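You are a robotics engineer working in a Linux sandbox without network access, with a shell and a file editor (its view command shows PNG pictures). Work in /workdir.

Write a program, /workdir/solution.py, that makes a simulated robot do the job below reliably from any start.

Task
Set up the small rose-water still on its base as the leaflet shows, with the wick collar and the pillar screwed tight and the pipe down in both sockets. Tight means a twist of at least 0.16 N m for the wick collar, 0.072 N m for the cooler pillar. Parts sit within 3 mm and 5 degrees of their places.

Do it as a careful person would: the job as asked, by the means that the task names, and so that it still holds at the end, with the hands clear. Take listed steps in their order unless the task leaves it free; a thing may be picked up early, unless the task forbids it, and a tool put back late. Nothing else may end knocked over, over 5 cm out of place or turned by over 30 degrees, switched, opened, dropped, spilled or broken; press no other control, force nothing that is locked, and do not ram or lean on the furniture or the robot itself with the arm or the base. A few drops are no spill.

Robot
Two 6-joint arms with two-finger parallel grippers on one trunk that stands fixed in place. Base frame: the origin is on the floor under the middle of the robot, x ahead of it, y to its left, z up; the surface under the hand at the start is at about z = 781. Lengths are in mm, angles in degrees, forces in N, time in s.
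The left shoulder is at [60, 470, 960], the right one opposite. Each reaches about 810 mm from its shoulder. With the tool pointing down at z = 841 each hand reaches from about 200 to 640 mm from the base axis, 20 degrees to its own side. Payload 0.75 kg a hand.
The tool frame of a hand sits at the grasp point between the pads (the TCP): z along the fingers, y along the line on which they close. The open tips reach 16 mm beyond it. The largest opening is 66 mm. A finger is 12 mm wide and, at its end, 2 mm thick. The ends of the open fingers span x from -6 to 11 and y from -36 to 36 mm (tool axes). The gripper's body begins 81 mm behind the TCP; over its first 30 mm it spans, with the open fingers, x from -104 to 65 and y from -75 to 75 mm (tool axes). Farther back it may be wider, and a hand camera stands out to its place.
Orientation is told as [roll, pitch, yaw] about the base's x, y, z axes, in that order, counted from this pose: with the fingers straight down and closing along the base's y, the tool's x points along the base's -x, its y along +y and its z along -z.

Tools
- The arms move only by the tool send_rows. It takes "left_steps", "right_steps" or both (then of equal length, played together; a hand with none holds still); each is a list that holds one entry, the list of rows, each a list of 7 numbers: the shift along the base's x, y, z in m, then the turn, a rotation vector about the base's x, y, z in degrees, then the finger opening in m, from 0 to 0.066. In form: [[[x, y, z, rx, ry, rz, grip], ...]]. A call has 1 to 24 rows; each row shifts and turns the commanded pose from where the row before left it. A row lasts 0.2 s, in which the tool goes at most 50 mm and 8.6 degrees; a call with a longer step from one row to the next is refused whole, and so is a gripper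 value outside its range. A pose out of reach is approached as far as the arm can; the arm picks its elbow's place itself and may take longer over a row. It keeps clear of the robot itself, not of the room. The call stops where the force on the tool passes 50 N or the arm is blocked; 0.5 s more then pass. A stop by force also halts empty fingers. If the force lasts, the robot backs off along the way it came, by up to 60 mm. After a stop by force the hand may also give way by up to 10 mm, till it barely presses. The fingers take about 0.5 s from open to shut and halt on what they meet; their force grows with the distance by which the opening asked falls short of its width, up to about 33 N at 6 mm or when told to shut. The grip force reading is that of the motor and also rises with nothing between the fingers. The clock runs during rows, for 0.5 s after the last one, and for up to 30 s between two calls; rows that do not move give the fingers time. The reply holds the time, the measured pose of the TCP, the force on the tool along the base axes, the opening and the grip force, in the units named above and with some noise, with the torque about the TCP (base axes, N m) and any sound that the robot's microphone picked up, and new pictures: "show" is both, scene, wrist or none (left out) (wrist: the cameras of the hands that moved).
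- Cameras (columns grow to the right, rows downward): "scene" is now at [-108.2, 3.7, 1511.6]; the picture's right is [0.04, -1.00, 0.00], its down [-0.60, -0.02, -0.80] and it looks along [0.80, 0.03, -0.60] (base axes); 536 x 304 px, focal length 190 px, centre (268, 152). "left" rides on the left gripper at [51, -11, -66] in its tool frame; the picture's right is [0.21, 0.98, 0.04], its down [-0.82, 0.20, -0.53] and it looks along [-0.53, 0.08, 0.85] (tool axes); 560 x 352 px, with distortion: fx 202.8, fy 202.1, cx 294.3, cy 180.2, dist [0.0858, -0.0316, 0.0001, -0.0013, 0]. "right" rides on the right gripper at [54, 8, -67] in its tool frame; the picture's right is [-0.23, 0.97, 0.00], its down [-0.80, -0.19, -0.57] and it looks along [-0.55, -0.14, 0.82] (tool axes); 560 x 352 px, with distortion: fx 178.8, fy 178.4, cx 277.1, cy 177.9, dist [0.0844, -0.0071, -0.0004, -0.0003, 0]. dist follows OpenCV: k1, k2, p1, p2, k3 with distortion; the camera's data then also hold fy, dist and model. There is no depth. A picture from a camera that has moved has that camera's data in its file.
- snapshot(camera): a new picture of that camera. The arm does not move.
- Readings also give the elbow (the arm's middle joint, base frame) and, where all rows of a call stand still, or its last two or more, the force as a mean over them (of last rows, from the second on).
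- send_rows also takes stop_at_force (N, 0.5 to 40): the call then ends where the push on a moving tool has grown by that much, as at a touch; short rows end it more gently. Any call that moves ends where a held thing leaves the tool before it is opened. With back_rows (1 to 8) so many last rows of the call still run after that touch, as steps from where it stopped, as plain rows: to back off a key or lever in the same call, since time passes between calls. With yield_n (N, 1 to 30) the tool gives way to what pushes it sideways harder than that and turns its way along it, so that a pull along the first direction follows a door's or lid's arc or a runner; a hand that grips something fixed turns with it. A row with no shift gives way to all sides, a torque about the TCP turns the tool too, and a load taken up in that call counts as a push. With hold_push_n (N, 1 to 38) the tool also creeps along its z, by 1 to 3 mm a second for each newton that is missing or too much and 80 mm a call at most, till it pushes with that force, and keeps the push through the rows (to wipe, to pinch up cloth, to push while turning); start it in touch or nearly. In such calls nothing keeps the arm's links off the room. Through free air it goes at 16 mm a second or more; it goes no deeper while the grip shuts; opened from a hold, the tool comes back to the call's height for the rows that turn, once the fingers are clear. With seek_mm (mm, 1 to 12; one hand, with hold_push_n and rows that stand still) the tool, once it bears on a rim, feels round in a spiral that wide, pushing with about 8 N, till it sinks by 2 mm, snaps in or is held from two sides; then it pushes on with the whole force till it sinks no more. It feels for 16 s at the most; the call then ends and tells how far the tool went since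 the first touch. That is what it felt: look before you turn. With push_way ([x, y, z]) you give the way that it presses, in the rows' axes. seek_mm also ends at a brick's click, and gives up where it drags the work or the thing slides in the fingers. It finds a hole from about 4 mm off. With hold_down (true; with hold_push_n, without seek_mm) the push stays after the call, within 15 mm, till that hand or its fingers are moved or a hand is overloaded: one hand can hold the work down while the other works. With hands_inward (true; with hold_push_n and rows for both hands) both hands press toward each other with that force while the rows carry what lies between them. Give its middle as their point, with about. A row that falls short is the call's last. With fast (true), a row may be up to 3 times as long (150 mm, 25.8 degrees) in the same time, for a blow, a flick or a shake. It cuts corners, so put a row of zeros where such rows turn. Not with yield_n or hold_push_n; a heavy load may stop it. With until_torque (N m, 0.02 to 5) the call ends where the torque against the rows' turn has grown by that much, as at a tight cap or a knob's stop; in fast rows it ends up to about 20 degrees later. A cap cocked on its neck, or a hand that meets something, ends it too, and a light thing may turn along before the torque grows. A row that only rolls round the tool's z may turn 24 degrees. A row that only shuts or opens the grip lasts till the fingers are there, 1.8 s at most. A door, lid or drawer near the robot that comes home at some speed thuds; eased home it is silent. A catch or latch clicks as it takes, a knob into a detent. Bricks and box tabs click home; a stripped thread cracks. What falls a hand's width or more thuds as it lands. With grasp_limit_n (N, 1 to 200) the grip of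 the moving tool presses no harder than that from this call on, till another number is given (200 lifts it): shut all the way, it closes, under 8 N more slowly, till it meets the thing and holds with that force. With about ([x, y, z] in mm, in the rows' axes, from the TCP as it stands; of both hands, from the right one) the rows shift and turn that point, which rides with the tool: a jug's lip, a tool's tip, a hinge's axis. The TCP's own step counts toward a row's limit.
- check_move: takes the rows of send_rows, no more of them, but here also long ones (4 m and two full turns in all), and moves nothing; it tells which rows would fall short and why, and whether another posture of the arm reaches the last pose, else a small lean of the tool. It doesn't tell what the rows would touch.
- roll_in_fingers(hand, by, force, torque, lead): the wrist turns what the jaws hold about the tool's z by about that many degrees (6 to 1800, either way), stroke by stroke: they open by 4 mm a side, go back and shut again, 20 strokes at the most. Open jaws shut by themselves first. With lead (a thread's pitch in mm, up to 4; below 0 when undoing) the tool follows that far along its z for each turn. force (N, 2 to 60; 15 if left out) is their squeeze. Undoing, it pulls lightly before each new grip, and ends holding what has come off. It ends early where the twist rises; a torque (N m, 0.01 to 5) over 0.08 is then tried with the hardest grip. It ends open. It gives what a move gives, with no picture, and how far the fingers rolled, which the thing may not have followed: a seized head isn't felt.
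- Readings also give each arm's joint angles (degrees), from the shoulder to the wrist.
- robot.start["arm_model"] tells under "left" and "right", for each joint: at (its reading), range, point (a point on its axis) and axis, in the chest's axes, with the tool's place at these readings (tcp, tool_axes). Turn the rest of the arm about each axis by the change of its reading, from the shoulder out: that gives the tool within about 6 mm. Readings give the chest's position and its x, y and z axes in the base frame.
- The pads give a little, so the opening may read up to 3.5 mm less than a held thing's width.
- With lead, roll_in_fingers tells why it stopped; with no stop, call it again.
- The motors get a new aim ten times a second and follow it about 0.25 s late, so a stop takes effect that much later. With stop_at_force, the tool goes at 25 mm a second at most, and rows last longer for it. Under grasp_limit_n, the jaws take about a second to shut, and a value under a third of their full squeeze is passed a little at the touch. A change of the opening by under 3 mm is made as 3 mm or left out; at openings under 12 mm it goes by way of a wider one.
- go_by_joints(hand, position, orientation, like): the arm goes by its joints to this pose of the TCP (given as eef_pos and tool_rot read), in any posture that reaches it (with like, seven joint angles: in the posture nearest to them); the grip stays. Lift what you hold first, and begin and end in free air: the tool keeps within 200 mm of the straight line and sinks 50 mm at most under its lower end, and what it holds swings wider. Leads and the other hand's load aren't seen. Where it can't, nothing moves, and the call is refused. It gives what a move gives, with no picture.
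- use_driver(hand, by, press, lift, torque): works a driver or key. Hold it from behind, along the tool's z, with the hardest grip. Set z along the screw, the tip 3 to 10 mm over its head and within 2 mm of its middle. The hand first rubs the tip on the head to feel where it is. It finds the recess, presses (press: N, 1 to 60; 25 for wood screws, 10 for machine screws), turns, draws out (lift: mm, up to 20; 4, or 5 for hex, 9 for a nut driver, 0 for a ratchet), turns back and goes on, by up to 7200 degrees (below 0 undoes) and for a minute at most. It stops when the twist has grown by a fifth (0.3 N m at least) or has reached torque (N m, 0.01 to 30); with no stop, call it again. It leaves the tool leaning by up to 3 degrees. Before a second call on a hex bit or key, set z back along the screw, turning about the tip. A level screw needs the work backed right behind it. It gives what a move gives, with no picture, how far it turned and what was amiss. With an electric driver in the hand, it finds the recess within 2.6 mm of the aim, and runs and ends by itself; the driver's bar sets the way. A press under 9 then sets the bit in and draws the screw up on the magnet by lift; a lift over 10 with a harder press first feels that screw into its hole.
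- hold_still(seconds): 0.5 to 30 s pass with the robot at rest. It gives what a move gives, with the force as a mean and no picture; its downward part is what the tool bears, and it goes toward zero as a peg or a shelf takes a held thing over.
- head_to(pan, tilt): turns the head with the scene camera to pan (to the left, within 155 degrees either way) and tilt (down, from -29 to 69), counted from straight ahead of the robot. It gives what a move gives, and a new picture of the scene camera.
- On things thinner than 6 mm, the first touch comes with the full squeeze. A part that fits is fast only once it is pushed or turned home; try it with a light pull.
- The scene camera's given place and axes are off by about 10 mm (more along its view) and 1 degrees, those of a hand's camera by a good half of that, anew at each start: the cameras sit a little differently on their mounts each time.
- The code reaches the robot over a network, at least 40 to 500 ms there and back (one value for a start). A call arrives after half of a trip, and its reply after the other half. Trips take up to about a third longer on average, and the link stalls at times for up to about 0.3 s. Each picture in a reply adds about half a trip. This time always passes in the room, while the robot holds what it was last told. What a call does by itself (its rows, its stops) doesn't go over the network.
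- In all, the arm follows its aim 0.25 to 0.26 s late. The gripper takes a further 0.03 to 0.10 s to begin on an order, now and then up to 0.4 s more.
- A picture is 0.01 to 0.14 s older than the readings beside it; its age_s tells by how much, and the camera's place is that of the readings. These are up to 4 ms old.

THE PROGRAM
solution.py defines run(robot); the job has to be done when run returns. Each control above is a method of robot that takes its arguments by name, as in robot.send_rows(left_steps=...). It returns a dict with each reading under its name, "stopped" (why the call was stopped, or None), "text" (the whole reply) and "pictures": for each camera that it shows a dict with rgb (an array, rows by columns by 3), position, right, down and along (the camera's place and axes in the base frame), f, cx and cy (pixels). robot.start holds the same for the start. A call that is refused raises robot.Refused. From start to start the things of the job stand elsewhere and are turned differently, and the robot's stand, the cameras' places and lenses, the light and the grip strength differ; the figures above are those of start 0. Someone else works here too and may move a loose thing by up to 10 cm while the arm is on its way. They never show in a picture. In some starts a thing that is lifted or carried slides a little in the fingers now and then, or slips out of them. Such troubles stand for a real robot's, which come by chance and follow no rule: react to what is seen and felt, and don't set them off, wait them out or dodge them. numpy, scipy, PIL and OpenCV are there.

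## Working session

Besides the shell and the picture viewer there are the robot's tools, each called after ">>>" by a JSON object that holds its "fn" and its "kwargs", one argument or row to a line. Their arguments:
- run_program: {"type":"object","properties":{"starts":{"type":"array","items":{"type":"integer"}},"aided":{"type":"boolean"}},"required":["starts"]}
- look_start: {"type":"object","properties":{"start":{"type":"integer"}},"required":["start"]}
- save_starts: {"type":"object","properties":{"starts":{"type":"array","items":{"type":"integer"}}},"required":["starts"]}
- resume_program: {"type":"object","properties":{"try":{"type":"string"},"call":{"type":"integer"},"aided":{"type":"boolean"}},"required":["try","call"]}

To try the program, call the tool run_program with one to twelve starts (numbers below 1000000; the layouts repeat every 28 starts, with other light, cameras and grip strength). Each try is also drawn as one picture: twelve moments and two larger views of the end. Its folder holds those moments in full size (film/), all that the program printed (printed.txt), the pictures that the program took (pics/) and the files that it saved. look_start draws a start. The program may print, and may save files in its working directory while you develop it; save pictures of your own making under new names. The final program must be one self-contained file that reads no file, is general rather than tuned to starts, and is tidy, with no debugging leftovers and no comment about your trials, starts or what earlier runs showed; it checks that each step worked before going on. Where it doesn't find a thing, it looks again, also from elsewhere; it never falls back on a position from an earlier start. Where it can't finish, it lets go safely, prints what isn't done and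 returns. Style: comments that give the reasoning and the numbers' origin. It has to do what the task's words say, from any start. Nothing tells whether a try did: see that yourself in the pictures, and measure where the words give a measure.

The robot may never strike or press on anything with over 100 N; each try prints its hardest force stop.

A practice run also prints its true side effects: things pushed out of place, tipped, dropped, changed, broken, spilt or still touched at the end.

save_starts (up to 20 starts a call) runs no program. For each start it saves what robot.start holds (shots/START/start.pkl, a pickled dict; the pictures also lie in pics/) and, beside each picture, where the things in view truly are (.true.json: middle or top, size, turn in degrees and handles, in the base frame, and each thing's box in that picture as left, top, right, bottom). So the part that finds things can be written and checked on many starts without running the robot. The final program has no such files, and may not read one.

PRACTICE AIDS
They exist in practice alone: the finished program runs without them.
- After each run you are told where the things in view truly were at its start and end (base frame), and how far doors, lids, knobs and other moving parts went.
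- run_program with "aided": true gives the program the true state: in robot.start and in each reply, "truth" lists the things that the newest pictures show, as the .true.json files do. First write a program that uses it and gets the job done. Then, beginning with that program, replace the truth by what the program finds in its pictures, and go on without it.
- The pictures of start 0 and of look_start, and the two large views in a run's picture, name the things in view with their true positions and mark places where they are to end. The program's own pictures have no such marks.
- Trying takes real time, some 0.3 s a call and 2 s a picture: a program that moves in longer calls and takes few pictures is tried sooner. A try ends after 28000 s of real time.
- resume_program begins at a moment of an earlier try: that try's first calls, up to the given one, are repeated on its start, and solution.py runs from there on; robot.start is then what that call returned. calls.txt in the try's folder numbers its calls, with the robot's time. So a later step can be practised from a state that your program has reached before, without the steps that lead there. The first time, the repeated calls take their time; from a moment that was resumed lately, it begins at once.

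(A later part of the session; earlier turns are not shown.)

```bash
cd /workdir; cat src/i_handling.py
```

```text
# ======================================================================================
# Handling the parts
# ======================================================================================

class Handler:
    def __init__(self, rig, scene):
        self.rig, self.scene, self.arms = rig, scene, list(rig.arms.values())
        self.doubted = set()       # things that have been missed once

    def travel(self, arm, goal):
        """Go by a free way to a pose of the tool, or to a posture."""
        q = arm.joints_for(goal).clip(*JOINT_RANGE) if goal.ndim == 2 else goal
        if np.abs(q - arm.wanted).max() > 0.1:
            stations, room = Room(self.scene, arm).route(q)
            path = arm.sweep(stations, (0.7 if arm.load else 0.9) * max(room, 0.3))
            arm.trim *= 0.3
            arm.follow(path, PAD / 2 if goal.ndim == 2 else None, rest=1)
            if arm.adrift:
                arm.anchor(arm.aim)

    def park(self, arm):
        """Take an arm out of the other's way. A load is swung aside about the shoulder, so that it keeps its tilt."""
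        if not arm.load:
            self.travel(arm, PARKED)
        elif arm.q[0] > 15:
            q = arm.joints_for(moved(arm.tool, np.linspace(0, 240, 13)[:, None] * (UP + 0.5 * inward(arm, arm.tool))))
            q[:, 0] = 10
            self.travel(arm, q[np.argmax(within_limits(q) * Room(self.scene, arm).clearance(q, hand_and_load(arm), 35))])

    def check(self, thing, view):
        """See a thing where this hand's camera has it, and make sure that it is still there."""
        before = thing.frame
        held = any(thing.goes_with(arm) for arm in self.arms)
        lean = 2.5 if held or before[2, 2] < 0.99 else 0.2
        yaw = 0 if thing.shape.round else 1.5
        spread = np.array([2, 2, 1.5, lean, lean, yaw])
        share, length = match(thing, [view], spread, spread * [5, 5, 3, 4, 4, 3], self.scene.others(thing),
                              axes=before[:3, :3])
        dbg("   check", thing.name, round(share, 2), round(length), difference(thing.frame, before).round(1))
        if share < (0.6 if held else 0.9) * SURE:
            thing.frame = before
            if length > 60:
                raise Failure(f"the {thing.name} is not where it was")

    def check_others(self, thing, views):
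        """A neighbour that has been moved may now be in the way. One that is just hard to see raises only one alarm."""
        for other in set(self.scene.others(thing)) - self.doubted:
            if norm(other.middle - thing.middle) < 250 and not self.scene.covered(other) and self.scene.gone(other, views):
                self.doubted.add(other)
                raise Failure(f"the {other.name} seems to have moved")

    def check_load(self, arm, view):
        """See how the load sits in the fingers. It can slide along the pads, and pivot between them."""
        thing, before = arm.load, arm.load.local
        for reach in ([5, 1, 6, 3, 12, 3], [10, 2, 15, 8, 50, 8]):
            share, length = match(thing, [view], [1.0, 0.4, 1.0, 1, 2.5, 1], reach, self.scene.others(thing), arm.pinch,
                                  arm.tool[:3, :3])
            dbg("   inhand", thing.name, round(share, 2), round(length), difference(thing.local, before).round(1))
            if share > SURE:
                break
            thing.local = before

    def reach(self, arm, thing, hold, width, rise):
        """Put the open fingers round a thing."""
        arm.opening = min(width + SLACK + 6, FULL_OPENING)
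        self.travel(arm, stand_off(thing.frame @ hold, rise=rise))
        view = self.rig.snapshot(arm.hand)
        # What rides on the other hand's load is seen with that as one piece.
        piece = thing.root if thing.goes_with(arm.other) else thing
        if piece is not thing.root:
            self.check(thing.root, view)
        self.check(piece, view)
        if rise:
            self.check_others(thing, [view])
        arm.opening = min(width + SLACK, FULL_OPENING)
        arm.glide(stand_off(thing.frame @ hold, 28, rise))
        self.check(piece, self.rig.snapshot(arm.hand))
        for distance in (16, 8, 3, 0, 0, 0):
            arm.glide(stand_off(thing.frame @ hold, distance, rise), 4)
            if norm(difference(arm.tool, thing.frame @ hold)[:3]) < 1.5:
                break
        dbg("   approach", difference(arm.tool, thing.frame @ hold).round(1), arm.reading("contact_force"))

    def shut(self, arm, thing, width, squeeze=200):
        arm.grip(0, grasp_limit_n=float(min(squeeze, 200)))
        dbg("   grip", arm.gap, round(width, 1), arm.reading("grip_force"))
        if not 0.6 * width - 1 < arm.gap < width + 4:
            raise Failure(f"the fingers have missed the {thing.name}")

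    def grasp(self, arm, thing, hold, width, rise=0.5):
        self.reach(arm, thing, hold, width, rise)
        self.shut(arm, thing, width)
        thing.ride_on(arm)
        thing.local[1, 3] -= (thing.local @ hold)[1, 3]       # the pads centre it
        arm.load, arm.load_width = thing, arm.gap

    def lift(self, arm, height):
        """If the shoulder stalls under the load, that is drawn nearer, on the side where there is room."""
        start = arm.tool
        arm.glide(moved(start, height * UP), 5, focus=None)
        if arm.tool[2, 3] < start[2, 3] + height / 3 and burden(arm.q, arm.load):
            tools = moved(start, 15 * UP + 50 * about(2, [0, -25, 25, -45, 45]) @ inward(arm, start))
            nearer = tools[Room(self.scene, arm).clearance(arm.joints_for(tools), hand_and_load(arm), 8).argmax()]
            dbg("FAIL stall")
            arm.glide(moved(nearer, (height - 15) * UP), 5, focus=None)

    def release(self, arm, rise=0.5):
        if arm.load:
            arm.glide(arm.tool, focus=None)        # a strained arm would spring as it lets go
            if arm.load.carrier is arm:
                arm.load.ride_on(None)
        arm.load = None
        arm.grip(max(arm.opening, arm.gap + SLACK * (arm.opening == 0)))
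        arm.glide(stand_off(arm.tool, rise=rise), 6, focus=None)

    def fetch(self, thing, put):
        """Get the thing into a hand, in a hold for which put(holds, room) gives a low cost."""
        hands = plan_passage(self.scene, self.arms, thing, put)
        arm, hold, width = hands[0]
        self.park(arm.other)
        if not arm.load:
            self.grasp(arm, thing, hold, width)
            self.lift(arm, 40 + SEATS[thing.name].depth / 2 * (self.scene.misfit(thing.name)[0] < 10))
            self.check_load(arm, self.rig.snapshot(arm.hand))
        for arm, hold, width in hands[1:]:
            giver = arm.other
            frame, _ = meeting_place(self.scene, thing, [(giver, giver.hold, giver.gap), (arm, hold, width)],
                                     allowed_lean(thing))
            self.carry(giver, frame)
            self.grasp(arm, thing, hold, width, rise=0)
            self.release(giver, rise=0)
            self.park(giver)
            self.check_load(arm, self.rig.snapshot(arm.hand))
        return arm

    def carry(self, arm, frame):
        self.travel(arm, frame @ arm.hold)
        self.check_load(arm, self.rig.snapshot(arm.hand))

    def sight_seat(self, arm):
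        """One picture shows both the load and its seat, so the arm's own errors drop out."""
        view = self.rig.snapshot(arm.hand)
        self.check_load(arm, view)
        self.check(self.scene.things[SEATS[arm.load.name].parent].root, view)
        for bearer in self.scene.bearers(arm.load):
            if bearer is not bearer.root:
                before = bearer.frame  # dbg
                fit(bearer, [view], [1, 1, 0.3, 0, 0, 0, 0], self.scene.others(bearer))
                dbg("   bearer", bearer.name, difference(bearer.frame, before).round(1))

    def add_view(self, arm, views, stack):
        """Pictures are lined up by the stack of parts that they all show, so the arm's own errors drop out."""
        latest, before = self.rig.snapshot(arm.hand), stack.frame
        self.check(stack, latest)
        for view in views:
            view.frame = stack.frame @ inverse(before) @ view.frame
        views.append(copy(latest))

    def spot(self, arm):
        """A load often hides its seat from the hand that holds it. The other hand sees the gap from two sides."""
        scene, thing, spotter, views = self.scene, arm.load, arm.other, []
        base, hold, tips = scene.things["base"], arm.hold, SEATS[thing.name].tips
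        gaps = thing.at((tips[:, None] + about(2, BEARINGS[::4]) @ [9, 0, -8]).reshape(-1, 3))
        for _ in range(2):
            self.travel(spotter, lookout(scene, spotter, gaps, UP, [view.eye for view in views or [arm.view]]))
            self.add_view(spotter, views, base)
        self.park(spotter)
        before, was = thing.frame, scene.misfit(thing.name)  # dbg
        spread = np.array([2.5, 2.5, 2.5, 1, 1, 0 if thing.shape.round else 3])
        match(thing, views, spread, 2.5 * spread, scene.others(thing))
        for view in views:
            view.focus = thing.at(tips - 8 * UP)
        for piece in (thing, *scene.bearers(thing)):
            b = piece.frame  # dbg
            fit(piece, views, [1, 1, 1, 0, 0, 0, 0], scene.others(piece), tolerance=2)
            dbg("   near", piece.name, np.round(fit(piece, views, [0] * 7, scene.others(piece)), 2), difference(piece.frame, b).round(1))
        # The hand knows where it grips its load; the two arms only disagree about where that is in the room.
        shift = (arm.tool - thing.frame @ hold)[:3, 3]
        thing.frame, base.frame = moved(thing.frame, shift), moved(base.frame, shift)
        dbg("   spot", [round(norm(v.eye - gaps.mean(0))) for v in views], angle_between(*(v.eye - gaps.mean(0) for v in views)).round(), "turn", difference(thing.frame, before)[3:].round(1), "shift", shift.round(1), "off", difference(inverse(scene.seat(thing.name)) @ thing.frame @ pose(thing.scale * thing.shape.middle), pose(thing.scale * thing.shape.middle)).round(1))
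        truth(self, arm)  # dbg

    def pivoted(self, arm):
        """A load that is caught far from the pads turns between them at 3 N, which is not felt. Returns the angle."""
        thing, before = arm.load, arm.load.local
        fit(thing, [self.rig.snapshot(arm.hand)], [0.2, 0.1, 0.2, 0.3, 4, 0, 0], self.scene.others(thing), arm.pinch,
            arm.tool[:3, :3], tolerance=5)
        angle = norm(difference(thing.local, before)[3:])
        dbg("   pivot", difference(thing.local, before).round(1))
        if angle < 1.2:       # within the fit's own scatter
            thing.local, angle = before, 0.0
        return angle

    def lower(self, arm, seat, depth, axis, floor=0.5):
        """Line the load up just above the mouth of its seat and let it down, as far as `floor` at the most.
        Returns how high it stays. seat() gives the seat's frame, which may be in the other hand and give way."""
        thing, lead, aside = arm.load, self.scene.scale * SEATS[arm.load.name].lead, np.zeros(3)

        def go_to(height):
            arm.glide(moved(seat(), aside + height * axis) @ arm.hold, 2.5, focus=thing.local[:3] @ [*lead, 1])

        def off():
            """How the load lies beside the seat's axis, and how high along it."""
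            shift = (thing.frame - seat())[:3] @ [*lead, 1] - aside
            return shift - shift @ axis * axis, shift @ axis

        for height in (8, 5, 3.5, 2.5, 2, 2, 1.5, 1.5):
            go_to(min(depth + height, off()[1]))
            dbg("   above", height, np.round([norm(off()[0]), off()[1] - depth], 1), angle_between(thing.frame[:3, 2], seat()[:3, 2]).round(1), arm.reading("contact_force"))
            if off()[1] < depth + 3.5 and norm(off()[0]) < 0.7:
                break
        truth(self, arm)  # dbg
        # The trim adds up what each step falls short, so a hindered load is pressed by some 4 N more each time.
        trim, stalls, turned = arm.trim, 0, 0.0
        for _ in range(60):
            before = off()[1]
            stride = 2.5 if before > depth - 8 else 6 if thing.shape.round else 4
            go_to(before - (1.5 if stalls else np.clip(before / 3, 2, stride)))
            angle = 0.0 if thing.shape.round else self.pivoted(arm)
            beside, height = off()
            turned, entered = turned + angle, height < depth - 4
            stalls, pressed = stalls + 1 if before - height < 0.5 else 0, arm.reading("contact_force")[2] > 9
            # It is levering the hand aside, or itself out of the fingers.
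            jammed = (pressed and norm(beside) > 3 or turned > (9 if entered else 3.5)) and height > 4.5
            dbg("   down", np.round([norm(beside), height], 1), arm.reading("contact_force"))
            if angle and entered and not jammed:
                aside, stalls = aside + beside, 0       # by now the load itself tells best where its seat is
            if before < floor + 2 or height < floor or stalls > (1 if pressed else 5) or jammed:
                break
        arm.trim = trim
        return np.inf if jammed else height

    def insert(self, arm, bearing):
        """Put the load into its seat, turned by `bearing`; a screwed part goes as far as the start of its thread."""
        scene, thing, seat = self.scene, arm.load, SEATS[arm.load.name]
        depth = scene.scale * (seat.depth - seat.thread)

        def above(height, aside=(0, 0)):
            return scene.seat(thing.name) @ pose([*aside, scene.scale * seat.thread + height], about(2, bearing))

        mouth = above(depth) @ pose(scene.scale * seat.lead)
        self.travel(arm, vantage(scene, arm, above(depth + 45) @ arm.hold, mouth))
        self.sight_seat(arm)
        self.travel(arm, above(depth + 35) @ arm.hold)
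        for attempt, aside in enumerate(((0, 0), (0, 0), (1.2, 0), (-0.6, 1), (-0.6, -1))):
            for _ in range(3):
                goal = above(depth + 14) @ arm.hold
                arm.glide(goal, 7)
                self.sight_seat(arm)
                if norm(difference(above(depth + 14) @ arm.hold, goal)) < 4:
                    break
            if (attempt or thing.name in SNUG) and not arm.other.load:
                self.spot(arm)
            height = self.lower(arm, partial(above, 0, aside), depth, above(0)[:3, 2], -7 if seat.thread else 0.5)
            # A thread has to be felt. The drum's weight locks its eye on the pin wherever it is let go, so it is
            # left hanging only to be gripped anew. Any other part that is well in slides the rest of the way.
            if height < (max(4.5, depth - 8) if thing.name != "drum" else 3 if attempt < 2 else depth / 2):
                return
        raise Failure(f"the {thing.name} does not go into its seat")

    def verify(self, arm, thing):
        """See from two sides, or from more if in doubt, that a part stands in its seat. Returns its height over that."""
        scene, seat, views = self.scene, SEATS[thing.name], []
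        parent, home = scene.things[seat.parent], pose(np.clip(scene.misfit(thing.name)[1], 0, seat.thread) * UP)
        yaw = 0 if thing.shape.round else 2
        spread = [0.5, 0.5, 2, 1, 1, 0] if seat.thread else [1, 1, 1.5, 1.5, 1.5, yaw]
        thing.ride_on(None)
        while len(views) < 4:
            thing.frame = scene.seat(thing.name) @ home
            if views:
                points = thing.at(RANDOM.choice(thing.shape.skin, 16))
                self.travel(arm, lookout(scene, arm, points, thing.frame[:3, 2], [view.eye for view in views]))
            self.add_view(arm, views, parent.root)
            thing.frame = scene.seat(thing.name) @ home
            if len(views) > 1:
                share, length = match(thing, views, spread, [4, 4, 10, 8, 8, 3 * yaw], scene.others(thing), seat.lead,
                                      thing.frame[:3, :3])
                beside, above, angle = scene.misfit(thing.name)
                dbg("   verify", thing.name, round(share, 2), round(length), np.round(scene.misfit(thing.name), 1))
                truth(self, None, thing)  # dbg
                # The task allows 3 mm and 5 degrees. A part that is caught on the rim of its seat is off by more.
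                if share > 0.7 * SURE and length > 60 and beside < 3.5 and -4 < above < 3 + seat.thread and angle < 5.5:
                    if seat.thread:
                        thing.frame = scene.seat(thing.name) @ pose(np.clip(above, 0, seat.thread) * UP)
                    thing.ride_on(parent)
                    self.check_others(thing, views)
                    return above
        raise Failure(f"the {thing.name} does not sit right")

    def place(self, thing):
        """Bring a part to its seat from wherever it is. Returns the hand, which still holds it."""
        seat, lift = self.scene.seat(thing.name), self.scene.scale * SEATS[thing.name].depth + 45
        bearings = np.arange(0.0, 360, 5) if thing.shape.round else np.zeros(1)
        if (thing.name not in HOLE_DEPTHS and not thing.carrier and norm(thing.middle[:2] - BETWEEN) > 150
                and min(direct_cost(self.scene, arm, thing, hold_for(seat, lift)) for arm in self.arms) > RELAY):
            self.relay(thing)
        for _ in range(3):       # if the part has turned in the fingers, it may have to change hands again
            arm = self.fetch(thing, hold_for(seat, lift))
            costs = tool_costs(Room(self.scene, arm), seat @ pose(rot=about(2, bearings)) @ arm.hold, arm.gap, lift)
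            if np.isfinite(costs).any():
                self.insert(arm, bearings[costs.argmin()])
                return arm
        raise Failure(f"the {thing.name} cannot be brought over its seat")

    def twist(self, arm, thing, angle, shift=(0, 0, 0)):
        """Turn the hand clockwise about a part, following its thread down, and shift it on the way.
        Returns the torque against the turn at its end."""
        frame = thing.frame
        start = inverse(frame) @ true_tool(arm.hand, arm.errors, arm.wanted)
        shares = np.linspace(0, 1, int(angle / 8) + 2)[1:]
        arm.trace(moved(frame @ swung(start, -angle * shares, SEATS[thing.name].pitch), np.outer(shares, shift)))
        lever = (arm.tool[:3, 3] - frame[:3, 3]) / 1000
        return (arm.reading("ft_torque") + np.cross(lever, arm.reading("contact_force"))) @ frame[:3, 2]

    def swing_back(self, arm, thing, hold, width, first, last):
        """Open the fingers and bring them round a part from one angle to another."""
        arm.grip(width + SLACK)
        arm.trace(thing.frame @ swung(hold, np.linspace(first, last, int(abs(last - first) / 8) + 2)))
        if thing.root.name == "base":       # it slides easily
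            fit(thing.root, [self.rig.snapshot(arm.hand)], [2, 2, 0, 0, 0, 1.5, 0], self.scene.others(thing.root))
        goal = thing.frame @ swung(hold, last)
        for _ in range(4):
            arm.glide(goal)
            if norm(difference(arm.tool, goal)[:3] @ thing.frame[:3, :3] * [1, 1, 0.5]) < 1.3:
                break

    def relay(self, thing):
        """Stand a part where both hands reach it, if there is such a spot."""
        if resting_places(self.scene, thing)[1].min(initial=np.inf) < 40:
            self.set_down(thing)

    def set_down(self, thing):
        """Put a part on a free spot, if possible upright and where both hands reach it."""
        frames, costs = resting_places(self.scene, thing)
        if not len(frames):
            raise Failure(f"there is no free spot for the {thing.name}")

        def costs_for(arm):
            return costs + tool_costs(Room(self.scene, arm, None, PARKED), frames @ arm.hold, arm.gap, 45)

        arm = thing.carrier
        if arm not in self.arms or not arm.other.load and costs_for(arm).min() > costs.min() + 50:
            arm = self.fetch(thing, hold_for(frames[costs.argmin()], 45))
        costs = costs_for(arm)
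        if not np.isfinite(costs).any():
            raise Failure(f"there is no room to set the {thing.name} down")
        self.park(arm.other)
        self.carry(arm, moved(frames[costs.argmin()], 45 * UP))
        self.lower(arm, lambda: frames[costs.argmin()], 10, UP)
        self.release(arm)
```

```bash
cd /workdir; cat src/j_job.py
```

```text
# ======================================================================================
# The job
# ======================================================================================

# Postures high over the table from which a hand's camera sees its half of it. They turn every joint, so
# that the calibration can tell the joints' errors apart, and they keep the two arms clear of each other.
SURVEY = np.array([[39, 24, 55, 18, 108, 85], [4, -26, 121, 36, 70, 49], [-12, -21, 129, 52, 67, 20],
                   [68, -24, 126, -38, 69, 116], [63, 10, 96, -50, 73, 91], [64, -8, 97, -17, 83, 36],
                   [58, -2, 101, -27, 63, 30], [35, 40, 30, -3, 111, -19], [-3, 27, 58, -1, 111, -94],
                   [-18, 0, 100, 20, 68, -104], [-10, -25, 110, 10, 85, -20]], float)
TRIES = 6       # for each step
MISHAPS = Failure, ValueError, IndexError       # the last two are how numpy tells of an empty search or a singular fit


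class Job(Handler):
    def __init__(self, robot):
        super().__init__(Rig(robot), Scene())
        self.turned, self.tight = {}, set()      # degrees by screwed part, and those that are tight
        self.base_drawn = self.burner_tried = False

    def explore(self):
        """Look over the table with both hands, calibrate the arms from those pictures, and find the things."""
        views = []
        for attempt in range(3):
            for q in SURVEY + attempt * np.array([-3, -2, -2, 0, 0, 15]):
                self.rig.play({arm: arm.aims(arm.sweep(q)) for arm in self.arms}, rest=1, show="wrist")
                views += self.rig.views()
            self.rig.call("head_to", pan=0, tilt=48)
            errors, landmarks, sightings = calibrate(views + self.rig.views())
            keep(self, views, errors, landmarks, sightings)  # dbg
            for arm in self.arms:
                arm.errors = errors[arm.hand]
                arm.anchor(PARKED)
            try:
                self.scene.explore(views, landmarks)
                return
            except Failure as failure:
                print(f"Looking again: {failure}.")
        raise Failure("the kit is not to be seen")

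    def take_stock(self):
        """Look over the table anew with the empty hands, and find whatever is not where it was thought to be."""
        scene, views = self.scene, []
        for arm in (arm for arm in self.arms if not arm.load):
            arm.opening = FULL_OPENING
            postures = SURVEY + RANDOM.uniform(-1, 1, SURVEY.shape) * [8, 3, 3, 8, 5, 25]
            for q in postures[Room(scene, arm).clearance(postures, tool_balls(FULL_OPENING), 40) > 35]:
                with suppress(Failure):
                    self.travel(arm, q)
                    views.append(self.rig.snapshot(arm.hand))
            self.park(arm)
        scene.review(views, self.arms)

    def recover(self, set_down):
        """After a mishap: draw the hands back, and put their loads down if asked."""
        for arm in self.arms:
            if arm.load and not arm.still_holds and arm.load.carrier is arm:
                arm.load.ride_on(None)
                self.scene.lost.add(arm.load)
            if arm.load and arm.load.carrier is not arm:
                arm.load = None
        for arm in sorted(self.arms, key=lambda arm: bool(arm.load)):
            with suppress(Failure):
                if Room(self.scene, arm).clearance(arm.q, hand_and_load(arm)) < 20:
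                    if arm.load:
                        self.lift(arm, -40 if arm is self.burner_holder else 40)
                    else:
                        self.release(arm, 0 if arm.other.load else 0.5)
            if arm.load:
                self.check_load(arm, self.rig.snapshot(arm.hand))
            self.park(arm)
        if set_down:
            self.free_hands()

    def free_hands(self, keep=None):
        # The burner comes last: it may need the other hand.
        for thing in reversed(self.scene.things.values()):
            if thing.carrier in self.arms and thing is not keep:
                self.set_down(thing)

    def draw_nearer(self, name):
        """Slide the bare base by the stretch of its brass rim that is nearest to its middle."""
        base = self.scene.things[name]
        start, goal, holds, plans = base.frame, nearer_place(self.scene), Holds(base), []
        for arm in self.arms:
            room = Room(self.scene, arm, base, PARKED)
            costs = holds.costs_at(room, start, 0) + holds.costs_at(room, goal, 0) + norm(holds.tools[:, :2, 3]) / 2
            plans.append((costs.min(), arm, costs.argmin()))
        cost, arm, index = min(plans, key=lambda plan: plan[0])
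        dbg("  base", difference(goal, start).round(), far_reach(base, start).round(), far_reach(base, goal).round(), round(cost, 1), arm.hand)
        if np.isfinite(cost) and far_reach(base, goal) < far_reach(base, start) - 8:
            self.reach(arm, base, holds.tools[index], holds.widths[index], 0.5)
            self.base_drawn = True
            arm.grip(0, grasp_limit_n=200.0)
            for _ in range(3):       # the soft arm falls short at first
                arm.glide(goal @ holds.tools[index], 3)
            base.frame = arm.tool @ inverse(holds.tools[index])
            base.frame = pose([*base.frame[:2, 3], start[2, 3]], about(2, heading(base.frame[:3, 0])))
            arm.glide(arm.tool, focus=None)
            self.release(arm)
            self.take_stock()
            dbg("  base", difference(base.frame, start).round(), far_reach(base, base.frame).round())
        self.base_drawn = True

    @property
    def burner_holder(self):
        """The hand that has the burner by the side of its tank, if any."""
        return next((arm for arm in self.arms if arm.load is self.scene.things["burner"] and arm.hold[2, 2] > -0.1), None)

    def hold_up_burner(self, holder):
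        """The burner spins freely in its well, and two hands have no room there. So it is held up for the screwing."""
        burner = self.scene.things["burner"]
        axial = pose((33 * burner.scale + 18) * UP, about(2, heading(holder.hold[:3, 2])) @ TOOL_DOWN)
        hands = [(holder.other, tool, 30) for tool in swung(axial, np.array([90.0, 180, -90]))]
        self.park(holder.other)
        self.carry(holder, meeting_place(self.scene, burner, [(holder, holder.hold, holder.gap), *hands], 30)[0])

    def seat_collar(self):
        scene, collar, burner = self.scene, self.scene.things["collar"], self.scene.things["burner"]
        holder = self.burner_holder
        if not holder:
            self.free_hands()
        costs = {arm: 0 if arm.load is collar else direct_cost(scene, arm, collar, hold_like(arm, 29, 0, 100))
                 for arm in self.arms}
        if holder and costs[holder.other] > RELAY:
            self.seat("burner")
        # The hand that screws is also the one that lifts the burner out and puts it back.
        arm = holder.other if holder else min(self.arms, key=lambda arm: min(costs[arm], RELAY) + direct_cost(
            scene, arm, burner, hold_like(arm, 29, 0, 400)))
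        if costs[arm] > RELAY:
            self.relay(collar)
        self.park(self.burner_holder or self.fetch(burner, hold_like(arm.other, 50, 105)))
        self.fetch(collar, hold_like(arm, 29, 0))
        self.hold_up_burner(arm.other)
        tools = self.scene.seat("collar") @ swung(moved(arm.hold, 5 * UP), BEARINGS)
        prices, spans = best_stroke(tool_costs(Room(self.scene, arm), tools, arm.gap, rise=0))
        if not np.isfinite(prices).any():
            raise Failure("the collar cannot be brought over the burner")
        self.insert(arm, BEARINGS[prices.argmin()])
        # The first stroke is made before letting go, so that the thread holds the collar.
        collar.ride_on(burner)
        self.twist(arm, collar, spans[prices.argmin()], -3 * collar.frame[:3, 2])
        self.turned["collar"] = spans[prices.argmin()]
        self.release(arm, rise=0)
        return arm

    def seat(self, name):
        thing = self.scene.things[name]
        if thing in self.scene.lost:
            raise Failure(f"the {name} is nowhere to be seen")
        if not thing.carrier and norm(self.scene.misfit(name)) < 15:       # after a mishap it may be home all the same
            with suppress(Failure):
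                self.verify(min(self.arms, key=lambda arm: (bool(arm.load), norm(thing.middle - shoulder(arm.hand)))), thing)
        if not self.scene.seated(name):
            self.turned[name] = 0
            self.tight.discard(name)
            if name == "collar":
                arm = self.seat_collar()
            else:
                self.free_hands(keep=thing)
                arm = self.place(thing)
                self.release(arm)
            self.verify(arm, thing)
        self.burner_tried = True

    def tighten(self, name):
        """Screw a part down stroke by stroke, till the twist that is asked for keeps showing. The pads slip
        soon beyond it, and so they spare the thread."""
        thing, seat = self.scene.things[name], SEATS[name]
        arms, rise = self.arms, 0.5
        if name == "collar":
            holder = self.burner_holder
            if not holder or holder.q[0] < 15:
                holder = holder or self.fetch(thing.carrier, hold_like(None, 50, 105))
                self.hold_up_burner(holder)
            arms, rise = [holder.other], 0
        arm, hold, width, span = plan_strokes(self.scene, arms, thing, rise)
        if rise:
            self.park(arm.other)
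        self.reach(arm, thing, hold, width, rise)
        # Pads that slip for long walk off a part sideways, so the torque is read every 20 degrees. The reading holds
        # the joints' friction. A stroke with open fingers, and the early strokes, tell how much that is at each stop.
        stops = int(np.ceil(span / 20))
        step = span / stops
        idle = [[self.twist(arm, thing, step)] for _ in range(stops)]
        due = 360 * seat.thread / seat.pitch
        last = max(1.5 * due, self.turned[name] + due / 2)
        stop, twists, squeeze, first = stops, [0.0] * 8, 22.0, thing.middle
        while name not in self.tight and self.turned[name] < last:
            resists = twists[-1] > 0.06 or self.turned[name] > 1.25 * due
            if stop == stops or resists:
                squeeze += 4 * (resists and twists[-1] < seat.torque + 0.06)
                self.swing_back(arm, thing, hold, width, -stop * step, -(stop % stops) * step)
                self.shut(arm, thing, width, squeeze)
                stop %= stops
            # Each stroke drags the base a little, so the hand leads it back.
            back = np.clip(first - thing.middle, -5, 5) * [1, 1, 0] * (thing.root.name == "base")
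            torque = self.twist(arm, thing, step, back / stops)
            excess = torque - np.median(idle[stop])
            self.turned[name] += step
            if self.turned[name] < due:
                thing.frame = thing.frame @ pose(-step * seat.pitch / 360 * UP)
            dbg("   stroke", round(self.turned[name]), round(torque, 3), round(excess, 3), squeeze, stop, back.round(1))
            truth(self, arm, thing)  # dbg
            if self.turned[name] < 0.65 * due and (len(idle[stop]) < 2 or excess < seat.torque):
                idle[stop].append(torque)
            else:
                twists.append(excess)
            # The reading scatters by 0.03 N m, so a short run of readings has to show twice that on top.
            if max(np.median(twists[-5:]) - 0.06, np.median(twists[-8:])) > seat.torque:
                self.tight.add(name)
            stop += 1
        self.release(arm, rise)
        if self.verify(arm, thing) > 2.5 or name not in self.tight:
            self.tight.discard(name)
            raise Failure(f"the {name} has not come down tight")

    def open_steps(self):
        """What is still to do, in the leaflet's order."""
        steps, base = [], self.scene.things.get("base")
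        if base and far_reach(base, base.frame) > 20 and not (self.base_drawn or self.burner_tried):
            steps.append((self.draw_nearer, "base"))
        for name, seat in SEATS.items():
            if not base or not self.scene.seated(name):
                steps.append((self.seat, name))
            if seat.thread and name not in self.tight:
                steps.append((self.tighten, name))
        if self.burner_tried:       # it is out of its well while the collar is screwed on
            steps.sort(key=lambda step: step[1] != "collar")
        return steps

    def work(self):
        self.explore()
        failures, troubled = Counter(), False
        while steps := self.open_steps():
            step, name = steps[0]
            try:
                mark(self, "recover" if troubled else step.__name__, name)  # dbg
                if troubled:
                    self.recover(set_down=failures[name] > 2 or all(arm.load for arm in self.arms))
                    self.take_stock()
                else:
                    step(name)
                troubled = False
            except MISHAPS as failure:
                failures[name] += 1
                if not isinstance(failure, Failure): dbg(__import__("traceback").format_exc())  # dbg
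                dbg("FAIL", name, failure, self.rig.robot.n)
                if failures[name] >= TRIES:
                    raise
                print(f"Starting over with the {name}: {failure}.")
                troubled = True


def run(robot):
    robot = Rec(robot)  # dbg
    job = Job(robot)
    try:
        job.work()
        for arm in job.arms:
            job.park(arm)
        print("The still is set up.")
    except MISHAPS as failure:
        with suppress(*MISHAPS):
            if job.scene.front is not None:
                job.recover(set_down=True)
        print(f"Stopped: {failure}. Not done: "
              + (", ".join(f"{step.__name__} the {name}" for step, name in job.open_steps()) or "park the arms") + ".")
    report(job)  # dbg
```

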